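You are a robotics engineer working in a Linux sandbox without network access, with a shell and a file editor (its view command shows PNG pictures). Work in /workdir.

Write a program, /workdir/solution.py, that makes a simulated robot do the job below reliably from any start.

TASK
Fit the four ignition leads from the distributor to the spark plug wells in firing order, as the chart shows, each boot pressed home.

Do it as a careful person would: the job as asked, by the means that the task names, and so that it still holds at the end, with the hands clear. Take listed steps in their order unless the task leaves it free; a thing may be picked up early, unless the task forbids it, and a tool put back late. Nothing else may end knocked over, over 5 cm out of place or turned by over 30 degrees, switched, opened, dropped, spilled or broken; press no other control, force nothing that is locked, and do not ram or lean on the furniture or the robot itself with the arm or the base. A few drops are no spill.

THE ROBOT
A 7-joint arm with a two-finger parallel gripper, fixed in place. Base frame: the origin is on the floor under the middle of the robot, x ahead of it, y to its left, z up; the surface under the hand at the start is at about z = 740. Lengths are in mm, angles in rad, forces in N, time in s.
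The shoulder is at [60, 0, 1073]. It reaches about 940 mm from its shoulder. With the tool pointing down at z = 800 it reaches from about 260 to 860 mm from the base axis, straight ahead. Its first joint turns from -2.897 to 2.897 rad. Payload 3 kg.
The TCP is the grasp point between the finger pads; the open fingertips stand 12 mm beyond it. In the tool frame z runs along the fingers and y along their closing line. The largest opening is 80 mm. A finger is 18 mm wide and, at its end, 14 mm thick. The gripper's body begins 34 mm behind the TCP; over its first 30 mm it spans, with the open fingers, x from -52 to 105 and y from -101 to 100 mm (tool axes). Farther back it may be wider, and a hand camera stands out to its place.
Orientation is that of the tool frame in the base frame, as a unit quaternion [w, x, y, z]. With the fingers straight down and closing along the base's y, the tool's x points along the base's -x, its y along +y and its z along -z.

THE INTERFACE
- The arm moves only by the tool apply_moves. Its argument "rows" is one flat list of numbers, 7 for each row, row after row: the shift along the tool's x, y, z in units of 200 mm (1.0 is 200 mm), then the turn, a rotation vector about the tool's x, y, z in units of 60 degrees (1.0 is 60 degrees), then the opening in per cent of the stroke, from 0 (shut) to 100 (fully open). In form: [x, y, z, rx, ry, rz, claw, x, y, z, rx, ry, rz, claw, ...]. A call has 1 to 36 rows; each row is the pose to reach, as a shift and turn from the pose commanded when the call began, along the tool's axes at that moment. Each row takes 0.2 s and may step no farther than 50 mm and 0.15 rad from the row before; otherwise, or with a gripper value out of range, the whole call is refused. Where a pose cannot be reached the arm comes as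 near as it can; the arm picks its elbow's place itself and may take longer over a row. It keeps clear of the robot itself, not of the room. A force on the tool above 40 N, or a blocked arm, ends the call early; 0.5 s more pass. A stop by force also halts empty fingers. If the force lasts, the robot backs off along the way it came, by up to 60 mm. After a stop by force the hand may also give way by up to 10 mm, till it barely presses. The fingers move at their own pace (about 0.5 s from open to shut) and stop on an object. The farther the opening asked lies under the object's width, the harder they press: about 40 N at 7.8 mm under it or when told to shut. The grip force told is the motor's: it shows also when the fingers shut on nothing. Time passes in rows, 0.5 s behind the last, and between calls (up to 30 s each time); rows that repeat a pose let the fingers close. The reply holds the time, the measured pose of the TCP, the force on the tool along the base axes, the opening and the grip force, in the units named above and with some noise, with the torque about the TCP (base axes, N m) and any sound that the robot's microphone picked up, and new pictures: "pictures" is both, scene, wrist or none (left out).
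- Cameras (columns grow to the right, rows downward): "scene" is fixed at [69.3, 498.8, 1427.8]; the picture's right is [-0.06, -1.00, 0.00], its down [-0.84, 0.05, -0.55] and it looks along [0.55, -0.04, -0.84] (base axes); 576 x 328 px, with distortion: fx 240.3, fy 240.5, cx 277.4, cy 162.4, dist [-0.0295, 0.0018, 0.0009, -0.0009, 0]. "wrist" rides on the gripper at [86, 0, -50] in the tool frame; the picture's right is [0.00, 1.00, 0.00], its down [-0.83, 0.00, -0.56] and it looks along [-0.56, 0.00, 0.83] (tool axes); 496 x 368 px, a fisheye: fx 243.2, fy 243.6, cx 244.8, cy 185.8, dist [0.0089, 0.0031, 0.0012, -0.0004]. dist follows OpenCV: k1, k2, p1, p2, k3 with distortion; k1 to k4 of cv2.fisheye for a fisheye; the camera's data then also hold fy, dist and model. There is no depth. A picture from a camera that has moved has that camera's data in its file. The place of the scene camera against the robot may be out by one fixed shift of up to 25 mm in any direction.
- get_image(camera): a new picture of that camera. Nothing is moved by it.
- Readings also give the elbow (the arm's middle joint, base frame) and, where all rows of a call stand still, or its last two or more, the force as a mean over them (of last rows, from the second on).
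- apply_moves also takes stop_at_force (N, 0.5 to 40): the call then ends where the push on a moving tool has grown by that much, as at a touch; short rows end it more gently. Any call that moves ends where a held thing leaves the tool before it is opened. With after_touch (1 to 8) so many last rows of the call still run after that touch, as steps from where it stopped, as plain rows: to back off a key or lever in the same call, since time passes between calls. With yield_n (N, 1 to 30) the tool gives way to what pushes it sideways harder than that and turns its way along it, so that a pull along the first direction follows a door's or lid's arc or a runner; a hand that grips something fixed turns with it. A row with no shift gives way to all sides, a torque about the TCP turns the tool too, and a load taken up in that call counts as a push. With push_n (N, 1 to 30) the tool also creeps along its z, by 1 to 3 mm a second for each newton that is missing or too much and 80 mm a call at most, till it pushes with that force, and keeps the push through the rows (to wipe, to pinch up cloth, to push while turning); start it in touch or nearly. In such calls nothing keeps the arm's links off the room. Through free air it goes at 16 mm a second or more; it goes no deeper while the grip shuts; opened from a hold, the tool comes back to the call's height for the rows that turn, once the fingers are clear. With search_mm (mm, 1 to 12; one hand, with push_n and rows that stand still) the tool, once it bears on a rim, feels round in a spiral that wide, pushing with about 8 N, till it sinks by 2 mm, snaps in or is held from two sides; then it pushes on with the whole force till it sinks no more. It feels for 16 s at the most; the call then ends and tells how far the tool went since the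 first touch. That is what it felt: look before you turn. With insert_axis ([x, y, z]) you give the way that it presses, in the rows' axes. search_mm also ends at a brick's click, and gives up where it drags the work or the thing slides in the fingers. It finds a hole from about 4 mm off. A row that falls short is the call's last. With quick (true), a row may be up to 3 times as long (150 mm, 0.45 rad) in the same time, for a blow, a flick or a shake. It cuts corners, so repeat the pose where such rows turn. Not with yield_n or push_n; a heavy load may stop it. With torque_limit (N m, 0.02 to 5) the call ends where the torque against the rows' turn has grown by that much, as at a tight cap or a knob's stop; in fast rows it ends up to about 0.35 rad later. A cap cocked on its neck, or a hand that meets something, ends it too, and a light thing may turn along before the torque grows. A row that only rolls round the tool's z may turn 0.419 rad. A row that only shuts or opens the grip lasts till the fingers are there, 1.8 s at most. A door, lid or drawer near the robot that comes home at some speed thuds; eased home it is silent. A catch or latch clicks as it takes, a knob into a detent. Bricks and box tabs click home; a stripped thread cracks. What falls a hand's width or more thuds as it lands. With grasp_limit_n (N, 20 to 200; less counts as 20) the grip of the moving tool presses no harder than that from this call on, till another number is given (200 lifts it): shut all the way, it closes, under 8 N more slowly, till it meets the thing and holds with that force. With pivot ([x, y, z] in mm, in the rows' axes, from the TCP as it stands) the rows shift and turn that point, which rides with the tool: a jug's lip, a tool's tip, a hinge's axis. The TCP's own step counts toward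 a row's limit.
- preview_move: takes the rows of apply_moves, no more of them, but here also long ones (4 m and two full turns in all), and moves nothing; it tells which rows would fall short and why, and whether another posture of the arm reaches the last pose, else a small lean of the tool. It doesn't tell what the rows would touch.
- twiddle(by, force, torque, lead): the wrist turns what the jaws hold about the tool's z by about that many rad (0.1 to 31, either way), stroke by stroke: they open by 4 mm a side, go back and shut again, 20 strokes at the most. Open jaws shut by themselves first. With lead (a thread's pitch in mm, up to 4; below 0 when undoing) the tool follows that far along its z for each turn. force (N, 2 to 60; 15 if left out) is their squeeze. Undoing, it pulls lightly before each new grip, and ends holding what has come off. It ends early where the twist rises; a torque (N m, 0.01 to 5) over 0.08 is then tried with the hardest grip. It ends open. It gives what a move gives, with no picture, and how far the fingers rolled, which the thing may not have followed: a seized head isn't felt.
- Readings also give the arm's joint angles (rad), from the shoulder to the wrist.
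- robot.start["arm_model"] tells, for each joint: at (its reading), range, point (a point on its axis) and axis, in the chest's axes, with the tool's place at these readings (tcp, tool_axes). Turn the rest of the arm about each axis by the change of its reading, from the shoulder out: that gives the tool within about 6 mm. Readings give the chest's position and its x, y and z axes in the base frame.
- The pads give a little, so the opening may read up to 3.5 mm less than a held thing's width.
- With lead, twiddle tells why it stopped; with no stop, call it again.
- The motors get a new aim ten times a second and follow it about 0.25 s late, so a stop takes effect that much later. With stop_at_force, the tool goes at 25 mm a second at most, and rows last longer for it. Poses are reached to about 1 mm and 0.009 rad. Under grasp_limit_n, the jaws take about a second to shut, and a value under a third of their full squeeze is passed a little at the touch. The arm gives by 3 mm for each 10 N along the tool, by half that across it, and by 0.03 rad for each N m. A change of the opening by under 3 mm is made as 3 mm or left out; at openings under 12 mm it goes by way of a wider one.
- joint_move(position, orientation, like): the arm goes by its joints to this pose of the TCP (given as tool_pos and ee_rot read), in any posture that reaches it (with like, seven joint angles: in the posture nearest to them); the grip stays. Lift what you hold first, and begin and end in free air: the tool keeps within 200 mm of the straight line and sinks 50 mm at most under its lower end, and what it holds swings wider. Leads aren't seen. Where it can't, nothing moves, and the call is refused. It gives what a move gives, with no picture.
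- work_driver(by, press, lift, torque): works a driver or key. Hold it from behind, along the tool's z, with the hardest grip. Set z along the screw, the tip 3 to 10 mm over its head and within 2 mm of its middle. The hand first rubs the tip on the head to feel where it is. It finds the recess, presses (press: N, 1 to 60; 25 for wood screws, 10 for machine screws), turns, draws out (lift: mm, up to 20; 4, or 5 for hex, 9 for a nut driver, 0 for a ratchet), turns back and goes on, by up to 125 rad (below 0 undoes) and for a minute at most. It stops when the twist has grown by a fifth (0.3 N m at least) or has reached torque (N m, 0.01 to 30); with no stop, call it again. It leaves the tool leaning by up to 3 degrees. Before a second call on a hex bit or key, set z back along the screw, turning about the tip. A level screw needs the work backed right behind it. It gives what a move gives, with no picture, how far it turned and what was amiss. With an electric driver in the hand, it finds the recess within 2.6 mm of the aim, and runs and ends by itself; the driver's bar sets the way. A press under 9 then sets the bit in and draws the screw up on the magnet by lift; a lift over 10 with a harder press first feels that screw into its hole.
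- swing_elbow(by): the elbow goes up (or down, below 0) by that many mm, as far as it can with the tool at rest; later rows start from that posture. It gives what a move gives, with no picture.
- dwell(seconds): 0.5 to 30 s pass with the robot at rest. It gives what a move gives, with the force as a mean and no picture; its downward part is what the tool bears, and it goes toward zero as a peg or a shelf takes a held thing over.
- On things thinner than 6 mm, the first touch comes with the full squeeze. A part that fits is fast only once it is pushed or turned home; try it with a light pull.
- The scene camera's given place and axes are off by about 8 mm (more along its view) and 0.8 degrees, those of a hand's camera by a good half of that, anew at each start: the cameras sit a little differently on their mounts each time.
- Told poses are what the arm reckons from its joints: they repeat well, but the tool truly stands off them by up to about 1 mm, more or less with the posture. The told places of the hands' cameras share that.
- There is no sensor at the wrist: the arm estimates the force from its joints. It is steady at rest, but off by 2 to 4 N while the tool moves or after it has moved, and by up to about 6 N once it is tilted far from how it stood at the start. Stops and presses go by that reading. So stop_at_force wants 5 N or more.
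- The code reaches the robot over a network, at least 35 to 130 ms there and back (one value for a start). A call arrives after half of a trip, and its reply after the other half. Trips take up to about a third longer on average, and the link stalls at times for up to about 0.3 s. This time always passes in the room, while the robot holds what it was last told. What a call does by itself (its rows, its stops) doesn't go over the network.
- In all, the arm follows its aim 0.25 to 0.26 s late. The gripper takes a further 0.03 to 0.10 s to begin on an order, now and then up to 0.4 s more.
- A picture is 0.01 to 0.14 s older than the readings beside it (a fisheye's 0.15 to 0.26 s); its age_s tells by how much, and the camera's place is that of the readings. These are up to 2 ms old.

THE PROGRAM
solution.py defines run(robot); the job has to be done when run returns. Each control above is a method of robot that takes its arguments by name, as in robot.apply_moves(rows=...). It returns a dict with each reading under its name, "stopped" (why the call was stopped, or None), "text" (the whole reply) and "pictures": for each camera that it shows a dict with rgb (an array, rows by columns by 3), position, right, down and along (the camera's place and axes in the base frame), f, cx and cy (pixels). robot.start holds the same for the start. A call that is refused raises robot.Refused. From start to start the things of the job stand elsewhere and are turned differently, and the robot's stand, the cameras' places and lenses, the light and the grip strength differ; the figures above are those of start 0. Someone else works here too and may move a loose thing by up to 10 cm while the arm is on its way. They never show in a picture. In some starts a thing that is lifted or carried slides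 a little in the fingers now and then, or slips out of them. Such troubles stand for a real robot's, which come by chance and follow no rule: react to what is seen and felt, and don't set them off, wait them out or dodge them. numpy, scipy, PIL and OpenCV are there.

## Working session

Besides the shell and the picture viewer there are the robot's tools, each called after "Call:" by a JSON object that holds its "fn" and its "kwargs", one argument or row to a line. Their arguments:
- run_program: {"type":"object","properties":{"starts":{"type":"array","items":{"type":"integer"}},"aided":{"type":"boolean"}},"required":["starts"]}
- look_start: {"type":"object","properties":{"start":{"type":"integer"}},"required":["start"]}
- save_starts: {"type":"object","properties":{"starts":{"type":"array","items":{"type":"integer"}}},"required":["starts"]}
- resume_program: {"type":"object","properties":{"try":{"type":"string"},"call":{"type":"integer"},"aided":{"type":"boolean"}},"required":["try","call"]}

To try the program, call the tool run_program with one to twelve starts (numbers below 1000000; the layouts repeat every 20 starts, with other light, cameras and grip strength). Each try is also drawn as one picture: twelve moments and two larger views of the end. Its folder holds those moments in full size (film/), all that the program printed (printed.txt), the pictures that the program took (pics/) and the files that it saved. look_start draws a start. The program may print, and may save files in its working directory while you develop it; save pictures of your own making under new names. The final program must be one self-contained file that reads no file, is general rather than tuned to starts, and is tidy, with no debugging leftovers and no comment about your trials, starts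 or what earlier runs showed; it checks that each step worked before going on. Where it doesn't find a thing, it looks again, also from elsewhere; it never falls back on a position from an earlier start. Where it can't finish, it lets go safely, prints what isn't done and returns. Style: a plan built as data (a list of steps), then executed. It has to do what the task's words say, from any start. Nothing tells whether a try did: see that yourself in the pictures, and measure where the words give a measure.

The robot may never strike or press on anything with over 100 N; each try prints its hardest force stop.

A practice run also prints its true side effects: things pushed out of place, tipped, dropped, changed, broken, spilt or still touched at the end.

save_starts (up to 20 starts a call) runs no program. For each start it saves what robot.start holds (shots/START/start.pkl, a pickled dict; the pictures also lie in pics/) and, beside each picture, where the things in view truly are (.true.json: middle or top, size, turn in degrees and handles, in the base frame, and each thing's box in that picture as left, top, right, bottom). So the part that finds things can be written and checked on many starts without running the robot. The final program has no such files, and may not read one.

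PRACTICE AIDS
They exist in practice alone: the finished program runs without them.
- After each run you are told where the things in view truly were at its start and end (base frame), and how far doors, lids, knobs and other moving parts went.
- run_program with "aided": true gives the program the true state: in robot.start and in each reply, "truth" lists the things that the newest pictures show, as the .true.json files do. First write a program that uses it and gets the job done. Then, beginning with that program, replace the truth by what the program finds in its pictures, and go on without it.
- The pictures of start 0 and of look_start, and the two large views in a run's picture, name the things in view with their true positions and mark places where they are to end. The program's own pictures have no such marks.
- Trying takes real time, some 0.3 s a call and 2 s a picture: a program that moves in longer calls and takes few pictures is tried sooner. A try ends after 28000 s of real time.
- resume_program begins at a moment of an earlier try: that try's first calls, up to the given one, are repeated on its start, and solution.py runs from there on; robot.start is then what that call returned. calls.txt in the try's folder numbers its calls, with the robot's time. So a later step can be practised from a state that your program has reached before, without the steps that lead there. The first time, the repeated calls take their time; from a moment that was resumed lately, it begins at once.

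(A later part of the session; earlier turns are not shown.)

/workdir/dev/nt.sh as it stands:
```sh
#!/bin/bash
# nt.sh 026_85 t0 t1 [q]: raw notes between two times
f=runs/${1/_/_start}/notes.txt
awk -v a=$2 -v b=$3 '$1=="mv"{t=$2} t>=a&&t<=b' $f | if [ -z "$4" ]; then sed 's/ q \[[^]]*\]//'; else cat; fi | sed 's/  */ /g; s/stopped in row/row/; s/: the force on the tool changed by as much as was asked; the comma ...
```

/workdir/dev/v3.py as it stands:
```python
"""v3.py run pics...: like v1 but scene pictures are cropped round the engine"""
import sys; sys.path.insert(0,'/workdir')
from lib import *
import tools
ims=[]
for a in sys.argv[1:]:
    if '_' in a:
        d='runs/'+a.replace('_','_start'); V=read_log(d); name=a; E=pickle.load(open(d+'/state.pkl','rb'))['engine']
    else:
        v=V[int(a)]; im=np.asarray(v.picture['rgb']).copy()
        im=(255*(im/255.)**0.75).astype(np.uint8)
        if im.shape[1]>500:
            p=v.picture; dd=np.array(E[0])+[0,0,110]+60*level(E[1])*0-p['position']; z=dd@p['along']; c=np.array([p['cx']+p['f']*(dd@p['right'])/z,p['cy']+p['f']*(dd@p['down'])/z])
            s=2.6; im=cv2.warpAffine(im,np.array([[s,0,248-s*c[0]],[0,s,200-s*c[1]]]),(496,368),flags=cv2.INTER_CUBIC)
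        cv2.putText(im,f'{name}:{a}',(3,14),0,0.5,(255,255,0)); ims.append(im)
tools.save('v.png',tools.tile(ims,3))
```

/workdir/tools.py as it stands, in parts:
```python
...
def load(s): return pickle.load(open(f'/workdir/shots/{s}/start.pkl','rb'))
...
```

View /workdir/tmp/v.png

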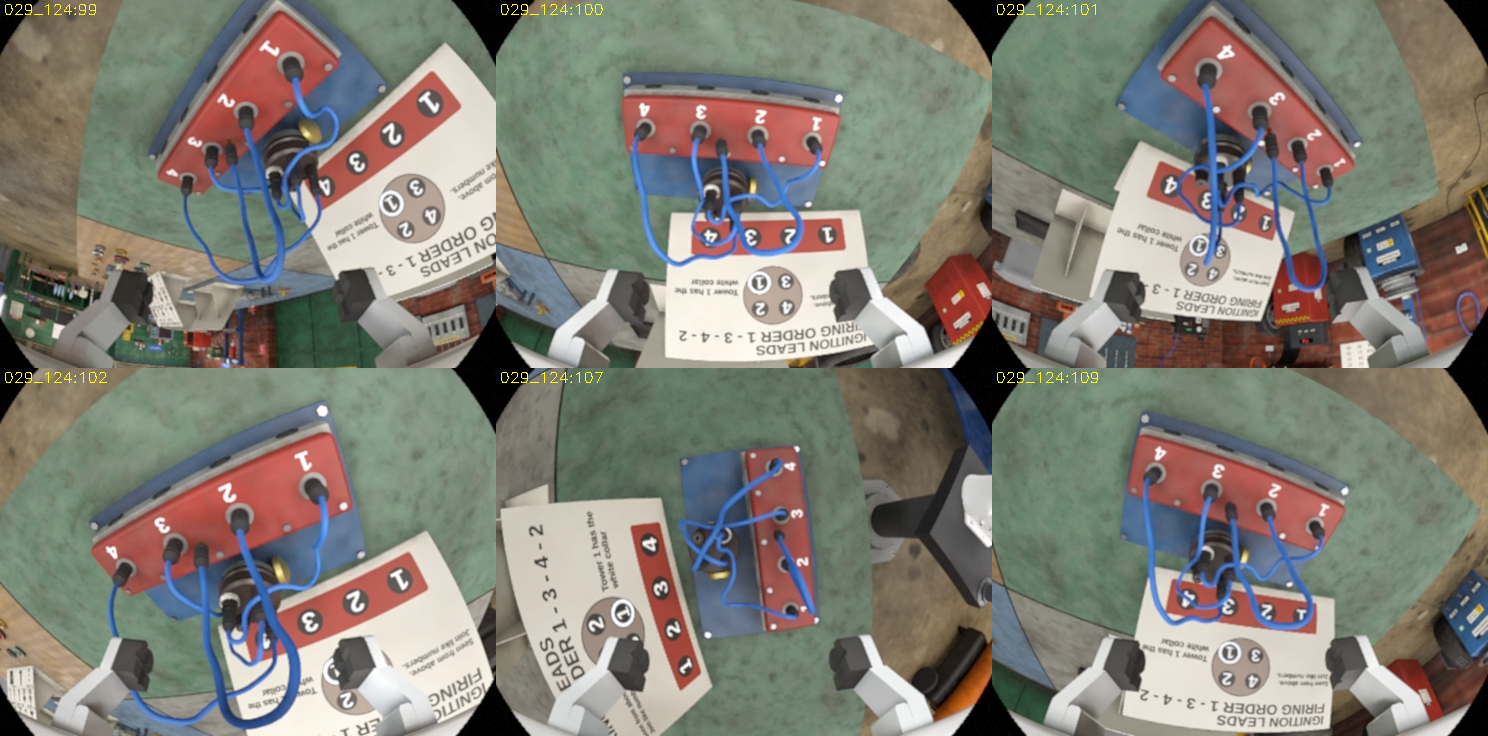

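```bash
cd /workdir && dev/nt.sh 029_124 1160 1190 q | cut -c1-200 | grep -v found; python dev/v3.py 029_124 104 106 113 115 158 159; grep -B4 "in the fingers' way" runs/02[89]_*/notes.txt | grep "touch\|force on" | cut -c1-230
```

```text
 mv 1168.80 [ 511. 447.1 1012.9] err [-0.2 -0.1 0. ] F [-0. 2.6 -0.9] w 35.50 q [ 0.68 0.27 0.08 1.9 0.16 0.88 -1.05] 
 move cost 44.33 alpha 50 [13.3 0. 13.7] [7, 10, 35] h3 t[7, -46] -> [22, 138, 45] h97 t[0, -50] q [ 2.1 0.73 -1.59 1.76 0.74 1.44 -0.46]
 mv 1170.00 [ 510.6 447. 1113. ] err [-0.35 -0.21 0.46] F [-1.2 -0.4 -1.4] w 35.50 q [ 0.66 0.18 0.09 1.76 0.14 1.11 -1.01] 
 mv 1172.00 [495. 419.9 992.6] err [-0.1 0.44 -0.27] F [-2.2 1.2 -0.2] w 35.50 q [ 1.34 0.44 -0.69 1.76 0.41 1.26 -0.72] 
 mv 1174.20 [ 447.2 451.8 1113. ] err [ 0.26 -0.1 -0.24] F [-0.7 0.5 -1.7] w 35.50 q [ 2.1 0.68 -1.56 1.77 0.69 1.41 -0.43] 
 mv 1179.50 [447.2 451.8 875.8] err [-0.54 0.3 -0.14] F [-0.2 1.5 0.4] w 35.50 q [ 2.13 0.95 -1.12 2.18 2.37 0.36 -1.62] 
 mv 1181.20 [447.2 451.8 855.8] err [-0.04 0.3 0.06] F [0.2 1.4 0.9] w 35.50 q [ 2.11 1.01 -1.1 2.16 2.42 0.37 -1.63] 
 mv 1182.70 [447.2 452.1 855.9] err [ 0. -0.1 0.1] F [0.5 1.2 1. ] w 25.70 q [ 2.11 1.01 -1.1 2.16 2.42 0.37 -1.63] 
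 mv 1184.40 [468.9 471.5 842.9] err [-13. -11.1 7.1] F [-1.6 -0.2 2.3] w 25.40 q [ 2.08 1.03 -1.08 2.12 2.41 0.38 -1.62] row 6 touch 
 pic 104 wrist
 TROUBLE something is in the fingers' way
 pic 105 wrist
 pic 106 scene
 mv 1186.00 [455.9 460.4 850. ] err [0. 0. 0.1] F [-1.7 -0.7 1.6] w 25.40 q [ 2.08 1.03 -1.08 2.12 2.41 0.38 -1.62] 
runs/028_start109/notes.txt-   mv 199.80 [580.   -0.3 761.3] err [-0.09  3.93  5.37] F [-1.7  1.2  1.5] w 32.20 q [ 0.3   0.54 -0.24  2.25 -0.78  0.45 -0.12] stopped in row 16: the force on the tool changed by as much as was asked
runs/029_start121/notes.txt-   mv 2168.00 [362.3 501.9 842.2] err [-11.  -6.   7.] F [-4.4 -2.5  0.2] w 23.50 q [ 1.62  0.6  -0.45  2.45  0.31 -0.56  0.92] stopped in row 8: the force on the tool changed by as much as was asked; t
runs/029_start124/notes.txt-   mv 1184.40 [468.9 471.5 842.9] err [-13.  -11.1   7.1] F [-1.6 -0.2  2.3] w 25.40 q [ 2.08  1.03 -1.08  2.12  2.41  0.38 -1.62] stopped in row 6: the force on the tool changed by as much as was asked
runs/029_start124/notes.txt-   mv 1265.20 [469.1 471.7 842.5] err [-13.2 -10.9   7.2] F [-3.1  0.3  1.2] w 25.40 q [ 2.07  1.03 -1.07  2.11  2.39  0.36 -1.6 ] stopped in row 6: the force on the tool changed by as much as was asked
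runs/029_start127/notes.txt-   mv 1499.10 [388.7 319.3 862.6] err [ 6.7  1.9 17.7] F [ 9.2 -1.5  9.1] w 35.00 q [-1.03 -0.31  1.92  2.56 -0.71  0.46  1.37] stopped in row 4: the force on the tool changed by as much as was asked; t
runs/029_start127/notes.txt-   mv 1503.30 [414.6 315.8 844.2] err [-5.54  2.79  6.72] F [-0.1  0.1  8.5] w 25.80 q [-1.2  -0.43  2.06  2.54 -0.63  0.33  1.29] stopped in row 11: the force on the tool changed by as much as was aske
runs/029_start137/notes.txt-   mv 1086.10 [537.4  62.1 756.2] err [ 4.3  1.9 12.4] F [1.  0.1 4. ] w 26.20 q [ 0.2   0.76 -0.01  1.77 -0.14  1.39 -0.11] stopped in row 15: the force on the tool changed by as much as was asked; the
```

View /workdir/tmp/v.png

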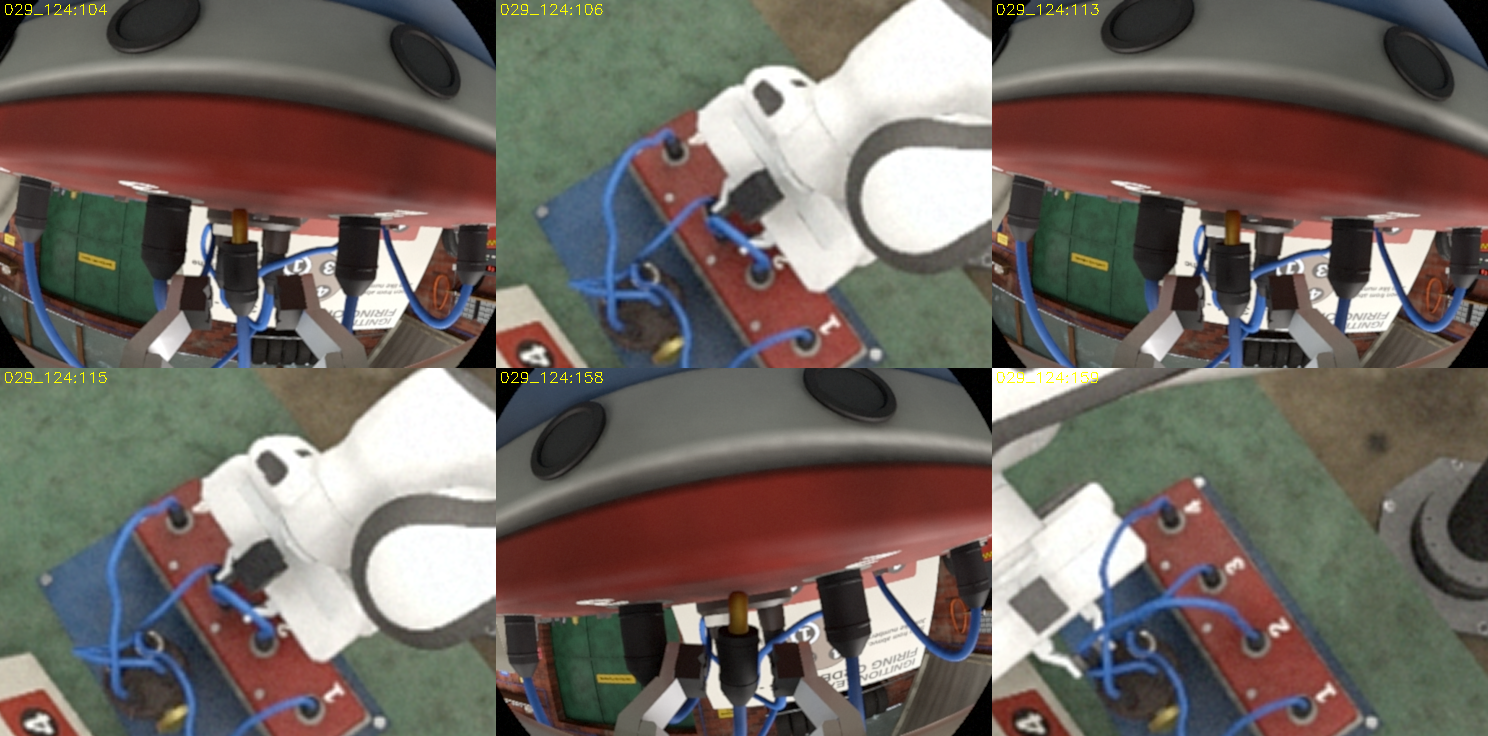

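```bash
cd /workdir && dev/nt.sh 029_121 1575 1935 | grep -v found | awk '!/^ mv/ || /touch|HEARD/' | cut -c1-170 | head -120; python dev/v3.py 029_121 157 158 159 160 168 170 171 172 173
```

```text
 pic 156 wrist
 pic 157 scene
 pic 158 wrist
 truth held est-true [ 4.33 -2.9 0.92] tilt 0.14 14 yaw 95.00
 mv 1607.70 [469. 585.2 861.1] err [0.51 0.05 8.88] F [-0.6 -1.7 1.6] w 14.00 row 10 touch 
 try [-0.37 -0.29 -0.1 ]
 mv 1610.60 [468.1 585.7 861.5] err [-0.35 -0.23 8.49] F [-0.4 -1.1 0.2] w 14.00 row 10 touch 
 try [1.67 0.42 0.01]
 mv 1615.30 [467.3 578.4 861.6] err [0.21 0.37 9.83] F [ 0.2 -1.2 1.3] w 14.00 row 19 touch 
 try [-3.49 6.33 0.96]
 mv 1618.70 [468.8 586.1 862.1] err [-0.17 -0.36 7.23] F [-0.5 -0.5 1. ] w 14.00 row 13 touch 
 try [ 1.04 -0.28 -0.7 ]
 mv 1622.20 [468.5 584.8 862.1] err [-1.01 -0.13 4.11] F [-0.9 -0.3 1.4] w 14.00 row 11 touch 
 try [ 0.99 1.3 -3.92]
 mv 1623.80 [464.5 579.5 866.2] err [3.29 4.6 0.29] F [-0.3 0.6 2.3] w 14.00 row 5 touch 
 wall True [ 0.13 0.37 -0.62] [-2.12 -0.37 -1.05]
 mv 1631.50 [467.5 585.1 846.1] err [ 3.9 0.6 16.9] F [-1.5 -2.7 1.1] w 13.50 row 32 touch 
 press [2.23 1.22 7.21] 7 [-1.5 -2.7 1.1]
 mv 1638.40 [467.4 584.8 846.1] err [ 1.9 2.8 15.6] F [-2.4 -4.4 3.4] w 13.20 row 32 touch 
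 press [-0.29 3.15 6.07] 7 [-2.4 -4.4 3.4]
 press [-2.19 2.37 3.69] 7 [-8.2 -3.6 28.2]
 press [-1.54 0.42 -3.76] 7 [-4.2 -3.6 13.6]
 press [ 0.35 1.48 -1.87] 7 [ 0.7 1.2 14.8]
 TROUBLE the boot is not home yet
 pic 159 wrist
 pic 160 scene
STEP seat the fourth lead's distributor boot 4 1694.20
 pic 161 wrist
 pic 162 wrist
 pic 163 wrist
 pic 164 wrist
 pic 165 wrist
 pic 166 wrist
 standout distributor boot -3.00 0.00
 move cost 25.14 alpha 60 [15.5 0. 11.2] [22, 139, 49] h98 t[0, -60] -> [22, 139, 45] h98 t[0, -60]
 pic 167 wrist
 press [-1.45 2.01 -5.19] 7 [-3.7 -0.8 10.4]
 press [-0.53 0.46 -4.81] 7 [-3.3 -3.2 12. ]
 TROUBLE the boot is not home yet
 pic 168 wrist
 pic 169 scene
STEP seat the fourth lead's distributor boot 5 1779.70
 pic 170 wrist
 pic 171 wrist
 pic 172 wrist
 pic 173 wrist
 pic 174 wrist
 pic 175 wrist
 standout distributor boot -3.00 0.00
 free [np.float64(0.03), np.float64(0.09)]
 pic 176 wrist
 pic 177 wrist
 free [np.float64(0.08), np.float64(0.1)]
 pic 178 wrist
 pic 179 wrist
 free [np.float64(0.07), np.float64(0.13)] [-53. 169. -26.] False
 pic 180 wrist
 pic 181 wrist
 NB costs inf inf
 move cost 4.00 alpha 40 [10.7 0. 15.8] [-41, -2, 19] h8 t[0, -40] -> [-41, -2, 305] h8 t[0, 0]
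 pic 182 wrist
 mv 1886.70 [319.5 533.8 861.3] err [-0.23 0.62 0.63] F [-2.1 0.3 -1.8] w 18.20 HEARD pop
 move cost 17.57 alpha 40 [10. 0. 16.] [287, -118, 490] h-17 t[0, 0] -> [305, -57, -57] h-17 t[0, 50]
 mv 1917.10 [524.1 249.1 752.6] err [1.19 0.35 3.1 ] F [ 0.3 -1.7 5.7] w 18.00 row 9 touch 
 TROUBLE the boot is not home yet
 pic 183 wrist
 pic 184 scene
STEP seat the fourth lead's distributor boot 6 1934.70
```

View /workdir/tmp/v.png

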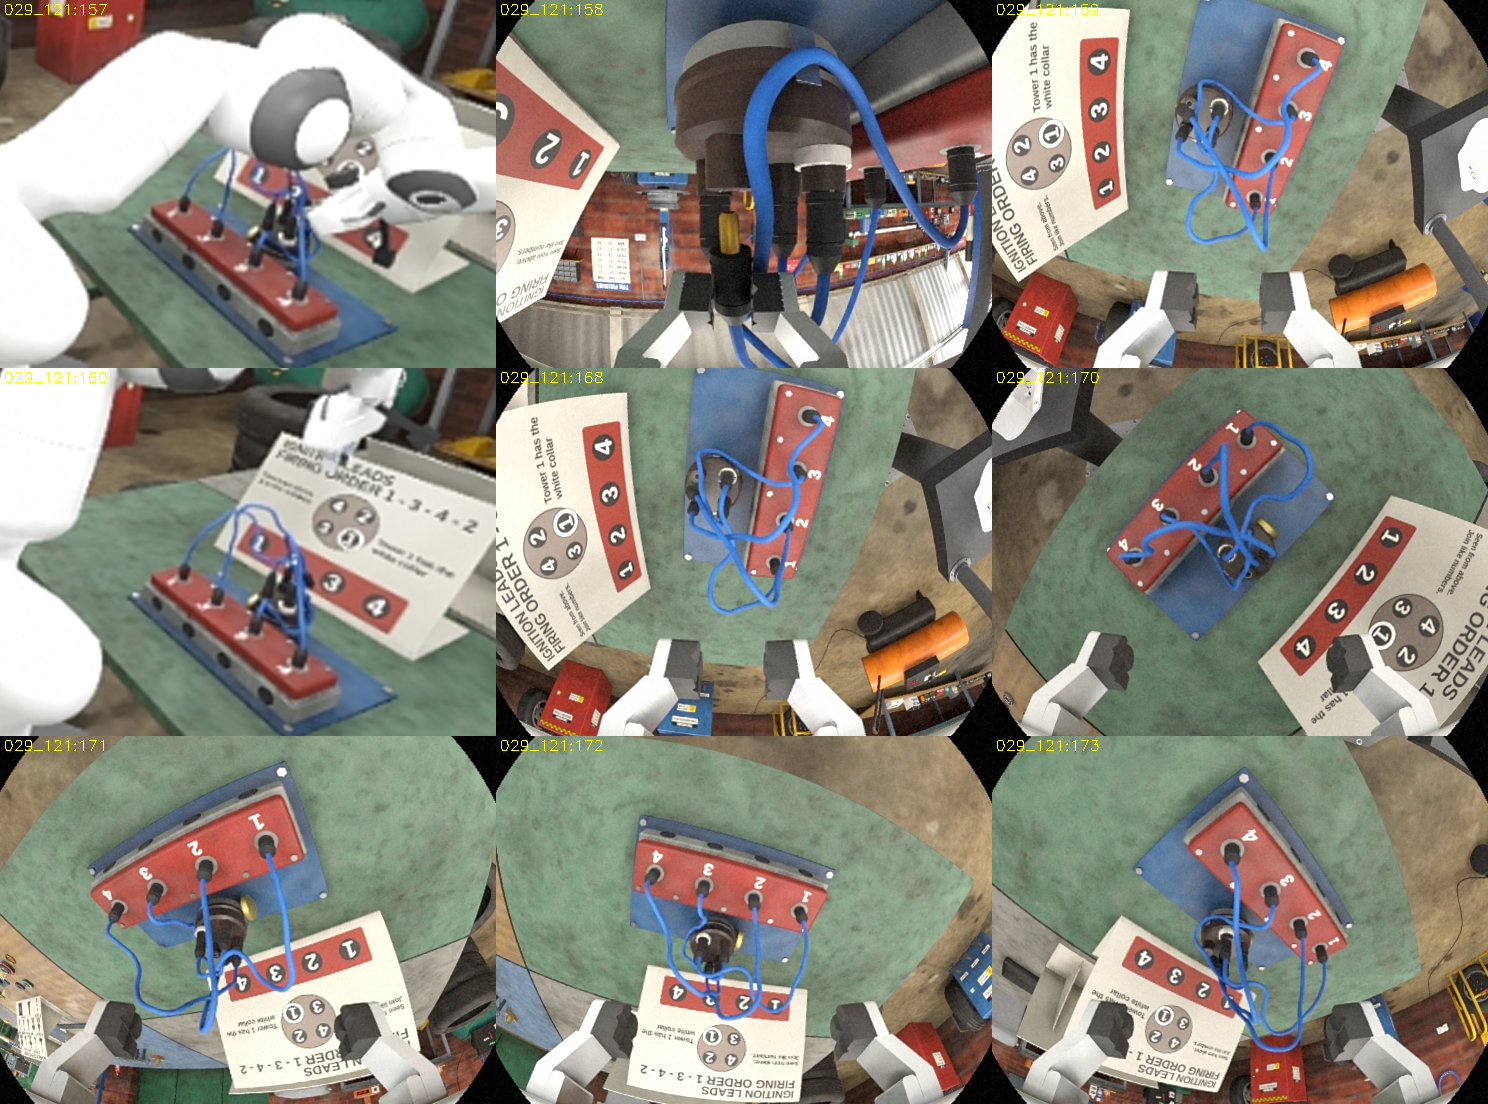

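```bash
cd /workdir && cat dev/zs.py; cat > dev/yaw.py <<'EOF'
import sys,pickle; sys.path.insert(0,'/workdir')
import numpy as np
for a in sys.argv[1:]:
    f=open('/workdir/runs/'+a.replace('_','_start')+'/pics.pkl','rb'); S={}; i=0
    while True:
        try: d=pickle.load(f)
        except EOFError: break
        for t in d['truth'] or []:
            c=t['centre']
            if ('spark' in t['name'] and abs(c[2]-813.5)<1) or ('distributor' in t['name'] and abs(c[2]-846.5)<1):
                k=next((k for k in S if np.hypot(k[0]-c[0],k[1]-c[1])<5),tuple(c)); L=S.setdefault(k,[])
                if not L or abs(L[-1][1]-t['yaw'])>4: L.append((i,t['yaw']))
        i+=1
    print(a)
    for k,L in S.items(): print('  ',k,' '.join(f'{y:.0f}@{i}' for i,y in L))
EOF
python dev/yaw.py 029_121 029_124 029_127 029_134
```

```text
"""zs.py run: true heights of boots in sockets over time"""
import sys; sys.path.insert(0,'/workdir/dev')
from rp import *
import glob
for a in sys.argv[1:]:
  for d in sorted(glob.glob('/workdir/runs/'+a.replace('_','_start')+('' if '_' in a else '_*'))):
    name=d.split('/')[-1].replace('start',''); E=Frame(*states(name)[0]['engine']); S=E.world(np.concatenate([WELLS,TOWERS]))
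    f=open(d+'/pics.pkl','rb'); H={}; i=0
    while True:
        try: p=pickle.load(f)
        except EOFError: break
        for t in p['truth'] or []:
            if 'boot' not in t['name']: continue
            c=np.array(t['centre']); k=norm((S-c)[:,:2]).argmin()
            z=c[2]-(813 if k<4 else 846)
            if norm((S[k]-c)[:2])<3.5 and z<22:
                h=H.setdefault(k,[])
                if not h or abs(h[-1][1]-z)>0.7: h.append((i,round(float(z),1)))
        i+=1
    print(name,' '.join(f"{'w' if k<4 else 't'}{k%4}:"+','.join(f'{z}@{i}' for i,z in h) for k,h in sorted(H.items())))
029_121
   (263.0, 593.0, 813.0) -30@21
   (433.0, 561.0, 846.0) -1@30
   (379.0, 477.0, 813.0) -75@40
   (405.0, 589.0, 846.0) -157@49
   (437.0, 419.0, 813.0) 109@69
   (433.0, 617.0, 846.0) 94@78
   (321.0, 535.0, 813.0) -32@117 -53@199
   (462.0, 589.0, 846.0) 83@219
029_124
   (369.0, 557.0, 813.0) -128@21
   (539.0, 525.0, 846.0) -92@30
   (485.0, 441.0, 813.0) -78@40
   (511.0, 554.0, 846.0) -119@49
   (543.0, 383.0, 813.0) 71@69
   (540.0, 582.0, 846.0) 27@78
   (427.0, 499.0, 813.0) -29@98
   (465.0, 463.0, 847.0) -48@123
   (568.0, 553.0, 846.0) 68@161
029_127
   (263.0, 451.0, 813.0) -7@41
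   (433.0, 419.0, 846.0) -115@73
   (379.0, 335.0, 814.0) -72@94
   (405.0, 448.0, 846.0) -172@103
   (437.0, 277.0, 813.0) 97@113
   (433.0, 476.0, 846.0) 94@158
   (321.0, 393.0, 813.0) -35@178
   (461.0, 448.0, 846.0) 115@201
029_134
   (334.0, 522.0, 813.0) -30@31
   (504.0, 490.0, 846.0) 3@40
   (450.0, 406.0, 813.0) -66@50
   (476.0, 518.0, 846.0) 144@59
   (508.0, 348.0, 813.0) 93@79
   (504.0, 547.0, 846.0) 69@88
   (392.0, 464.0, 813.0) -60@108
   (533.0, 518.0, 846.0) 38@117
```

```bash
cd /workdir && wc -l src/*.py && cat src/a_head.py src/e_room.py
```

```text
    99 src/a_head.py
   129 src/b_view.py
   187 src/c_engine.py
   380 src/d_leads.py
   138 src/e_room.py
   214 src/f_arm.py
   451 src/g_plan.py
    62 src/g_touch.py
   236 src/h1_hand.py
   173 src/h2_scout.py
   196 src/i_job.py
  2265 total
"""Fit four ignition leads between the distributor and the spark plug wells.

Lengths are in mm and angles in rad, in the robot's base frame unless a name says otherwise.
The engine frame has its origin on the valve cover midway between the wells; u runs from
well 1 to well 4 and v toward the distributor.
"""
from collections import Counter
from collections.abc import Callable
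from contextlib import suppress
from dataclasses import dataclass, field, replace
from functools import cached_property, partial
from itertools import permutations, product

import cv2
import numpy as np
from scipy import ndimage
from scipy.optimize import least_squares
from scipy.spatial import cKDTree
from scipy.spatial.transform import Rotation

DEG = np.pi / 180
UP = np.array([0.0, 0.0, 1.0])

TABLE_Z = 740.0
TABLE_COLOUR = np.array([86.0, 100.0, 77.0])
COVER_HEIGHT = 70.0
WELLS = np.array([[u, 0.0, 0.0] for u in (-123, -41, 41, 123)])
TOWERS = np.array([[20, 98, 26.4], [-20, 98, 26.4], [-20, 138, 26.4], [20, 138, 26.4]])  # clockwise
CHART_LEAN = 28 * DEG
CHART_TOWERS = np.array([[26, 148], [-26, 148], [-26, 200], [26, 200]])  # across and up its face, clockwise


class Trouble(Exception):
    """A step did not work."""


# ---------------------------------------------------------------- geometry

def unit(v):
    v = np.asarray(v, float)
    return v / np.maximum(np.linalg.norm(v, axis=-1, keepdims=True), 1e-12)


def norm(v):
    return np.linalg.norm(v, axis=-1)


def wrap(angle):
    return (angle + np.pi) % (2 * np.pi) - np.pi


def level(azimuth):
    """The level unit vector with this azimuth."""
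    return np.stack([np.cos(azimuth), np.sin(azimuth), np.zeros_like(azimuth)], -1)


def azimuth_of(v):
    return np.arctan2(v[..., 1], v[..., 0])


def turn(rotvec):
    return Rotation.from_rotvec(rotvec).as_matrix()


def rotvec_of(matrix):
    return Rotation.from_matrix(matrix).as_rotvec()


def swing(a, b):
    """The rotation vector of the shortest turn that takes direction a to direction b."""
    axis = np.cross(a, b)
    return unit(axis) * np.arctan2(norm(axis), np.sum(a * b, -1))[..., None]


def across(axis):
    """Two unit vectors at right angles to this axis and to each other."""
    first = unit(np.cross(axis, np.where(np.abs(axis[..., 2:]) < 0.9, UP, [1.0, 0, 0])))
    return first, np.cross(axis, first)


def lean(heading, tilt):
    """Tool axes with the fingers tilted from straight down toward the heading, the camera behind."""
    z = np.sin(tilt) * level(heading) - np.cos(tilt) * UP
    x = -np.cos(tilt) * level(heading) - np.sin(tilt) * UP
    return np.stack([x, np.cross(z, x), z], -1)


def lattice(*ticks):
    """All combinations of these coordinates, one in each row."""
    return np.stack(np.meshgrid(*ticks, indexing="ij"), -1).reshape(-1, len(ticks)).astype(float)


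def span(low, high, step):
    return np.linspace(low, high, int(round((high - low) / step)) + 1)


def ramp(x, zero, one):
    return np.clip((x - zero) / (one - zero), 0, 1)


# ---------------------------------------------------------------- room for the hand

CAMERA_PLACE = np.array([86.0, 0.0, -50.0])
CAMERA_SIGHT = unit([-0.56, 0.0, 0.83])


def balls(radius, *ticks):
    centres = lattice(*ticks)
    return np.column_stack([centres, np.full(len(centres), float(radius))])


def hand_balls(opening):
    """Balls (x, y, z, radius in the tool frame) that fill the fingers, and those that fill the rest."""
    sides = np.array([-1, 1])
    gap = opening / 2
    fingers = [balls(4, (-5.5, 5.5), np.outer(sides, [gap + 4, gap + 10]).ravel(), (-3, 8.5)),
               balls(6, (-4, 4), sides * (gap + 15), [-12]),
               balls(6, (-4.5, 4.5), sides * (gap + 21), [-25]),
               balls(10, [0], sides * (gap + 14), [-21])]
    body = [balls(12, (-10, 10), span(-92, 92, 23), [-45]),
            balls(27, [0], span(-78, 78, 26), (-62, -90)),
            balls(10, (-30, -44), (-10, 10), (-58, -82)),
            balls(25, [98], [0], [-67]),
            balls(16, [68], [0], [-84]), balls(16, [44], [0], [-96]),
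            balls(48, [0], [0], (-135, -170)), balls(72, [0], [0], (-215, -260))]
    return np.concatenate(fingers), np.concatenate(body)


def post_distance(points, top, radius):
    """The distance to an upright cylinder that ends at this top."""
    side, above = norm(points[..., :2] - top[:2]) - radius, points[..., 2] - top[2]
    return np.hypot(np.maximum(side, 0), np.maximum(above, 0)) + np.minimum(np.maximum(side, above), 0)


class Room:
    """What the hand must not strike: table, engine and chart, and what it should not brush: the leads."""

    def __init__(self):
        self.engine = self.sockets = self.chart = self.chart_half_width = self.off_table = None
        self.seats = {}  # (a lead's number, kind) -> the boot as it sits when home
        self.fitted = {}  # number -> the lead, once one of its boots is in its seat
        self.loose = []
        self.missed = []  # the latest poses, for taking or seating a boot, that came to nothing

    def place(self, engine, chart=None):
        """Note where the engine stands; until the chart is found, all the room behind the engine counts as taken."""
        self.engine = engine
        self.chart = chart or Frame(engine.world([0, 165, -COVER_HEIGHT]), engine.azimuth)
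        self.chart_half_width = 212.0 if chart else 330.0

    @property
    def leads(self):
        return [*self.fitted.values(), *self.loose]

    def is_home(self, number, kind):
        return number in self.fitted and self.fitted[number].boots.get(kind) is self.seats[number, kind]

    def is_entered(self, number, kind):
        boot, mouth = self.fitted[number].boots.get(kind), self.seats[number, kind].shoulder
        return boot is not None and norm((boot.tip - mouth)[:2]) < 3 and boot.tip[2] < mouth[2] - 1.5

    def burial(self, lead):
        """How much a loose lead lies under others; below 0 for one that lies on the engine."""
        under = sum(lead.lies_under(other) for other in self.loose if other is not lead)
        return 60 * under - max(lead.line[:, 2].max() - self.table - 15, 0)

    def misgivings(self, places, axes):
        """A price for those poses that are like one that came to nothing."""
        return sum((norm(places - place) < 25) * (15 + 30 * (axes[..., 2] @ tried[:, 2] > 0.8)) for place, tried in self.missed)

    @property
    def table(self):
        return self.engine.origin[2] - COVER_HEIGHT

    def map_table(self, sight):
        """Note the places round the engine where the green table top does not show."""
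        ticks = span(-720, 720, 16), span(-400, 400, 16)
        places = self.engine.world(lattice(*ticks, [-COVER_HEIGHT]))
        top = (sight.vote("green", places, 0.05) > 0.4) | (self.engine_distance(places) < 40)
        top = ndimage.binary_closing(top.reshape(len(ticks[0]), -1), iterations=3)
        self.off_table = places[~ndimage.binary_fill_holes(top).ravel()]

    def table_margin(self, points):
        return cKDTree(self.off_table[:, :2]).query(points[..., :2])[0]

    def engine_distance(self, points):
        local = self.engine.local(points)
        return np.min([box_distance(local, (-159, -46, -80), (159, 46, 0)),
                       box_distance(local, (-164, -54, -80), (164, 51, -22)),
                       box_distance(local, (-186, -73, -80), (186, 172, -58)),
                       box_distance(local, (-52, 98, -80), (0, 138, -12)),
                       post_distance(local, np.array([0, 118, 10]), 42),
                       post_distance(np.abs(local - [0, 118, -80]), np.array([20, 20, 107]), 11)], 0)

    def chart_distance(self, points):
        u, v, z = np.moveaxis(self.chart.local(points), -1, 0)
        face = z * np.sin(CHART_LEAN) - v * np.cos(CHART_LEAN)
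        return np.max([face, np.abs(u) - self.chart_half_width, z - 270, v - 210], 0) - 6

    def solid_distance(self, points):
        return np.min([points[..., 2] - self.table, self.engine_distance(points), self.chart_distance(points)], 0)

    def boot_distance(self, but=None):
        """Tells the distance to the boots and to the roots of their cables, which yield only a few mm."""
        boots = [boot for lead in self.leads for boot in lead.boots.values() if boot is not but]
        roots = [np.column_stack([boot.at(span(-60, -40, 5)), np.full(5, -4)]) for boot in boots]
        return ball_distance([boot.balls() for boot in boots] + roots)

    def cable_distance(self, but=None):
        return ball_distance([lead.cable_balls() for lead in self.leads if lead is not but])

    def any_distance(self):
        parts = self.solid_distance, self.boot_distance(), self.cable_distance()
        return lambda points: np.min([distance(points) for distance in parts], 0)


def ball_distance(groups):
    """A function that gives the distance from points to the nearest of these balls, up to about 120 mm."""
    spheres = np.concatenate(groups + [np.zeros((1, 4))])
    tree, radii = cKDTree(spheres[:, :3]), np.append(spheres[:, 3], 0)

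    def distance(points):
        gaps, nearest = tree.query(points, distance_upper_bound=120)
        return np.minimum(gaps, 120) - radii[nearest]

    return distance


def carried(places, axes, points):
    """Tool-frame points at each of many poses."""
    return places[:, None] + points[:, :3] @ axes.transpose(0, 2, 1)


def clearance(distance, places, axes, parts):
    """The least gap between these balls and what the distance function describes, at each pose."""
    return (distance(carried(places, axes, parts)) - parts[:, 3]).min(1)
```

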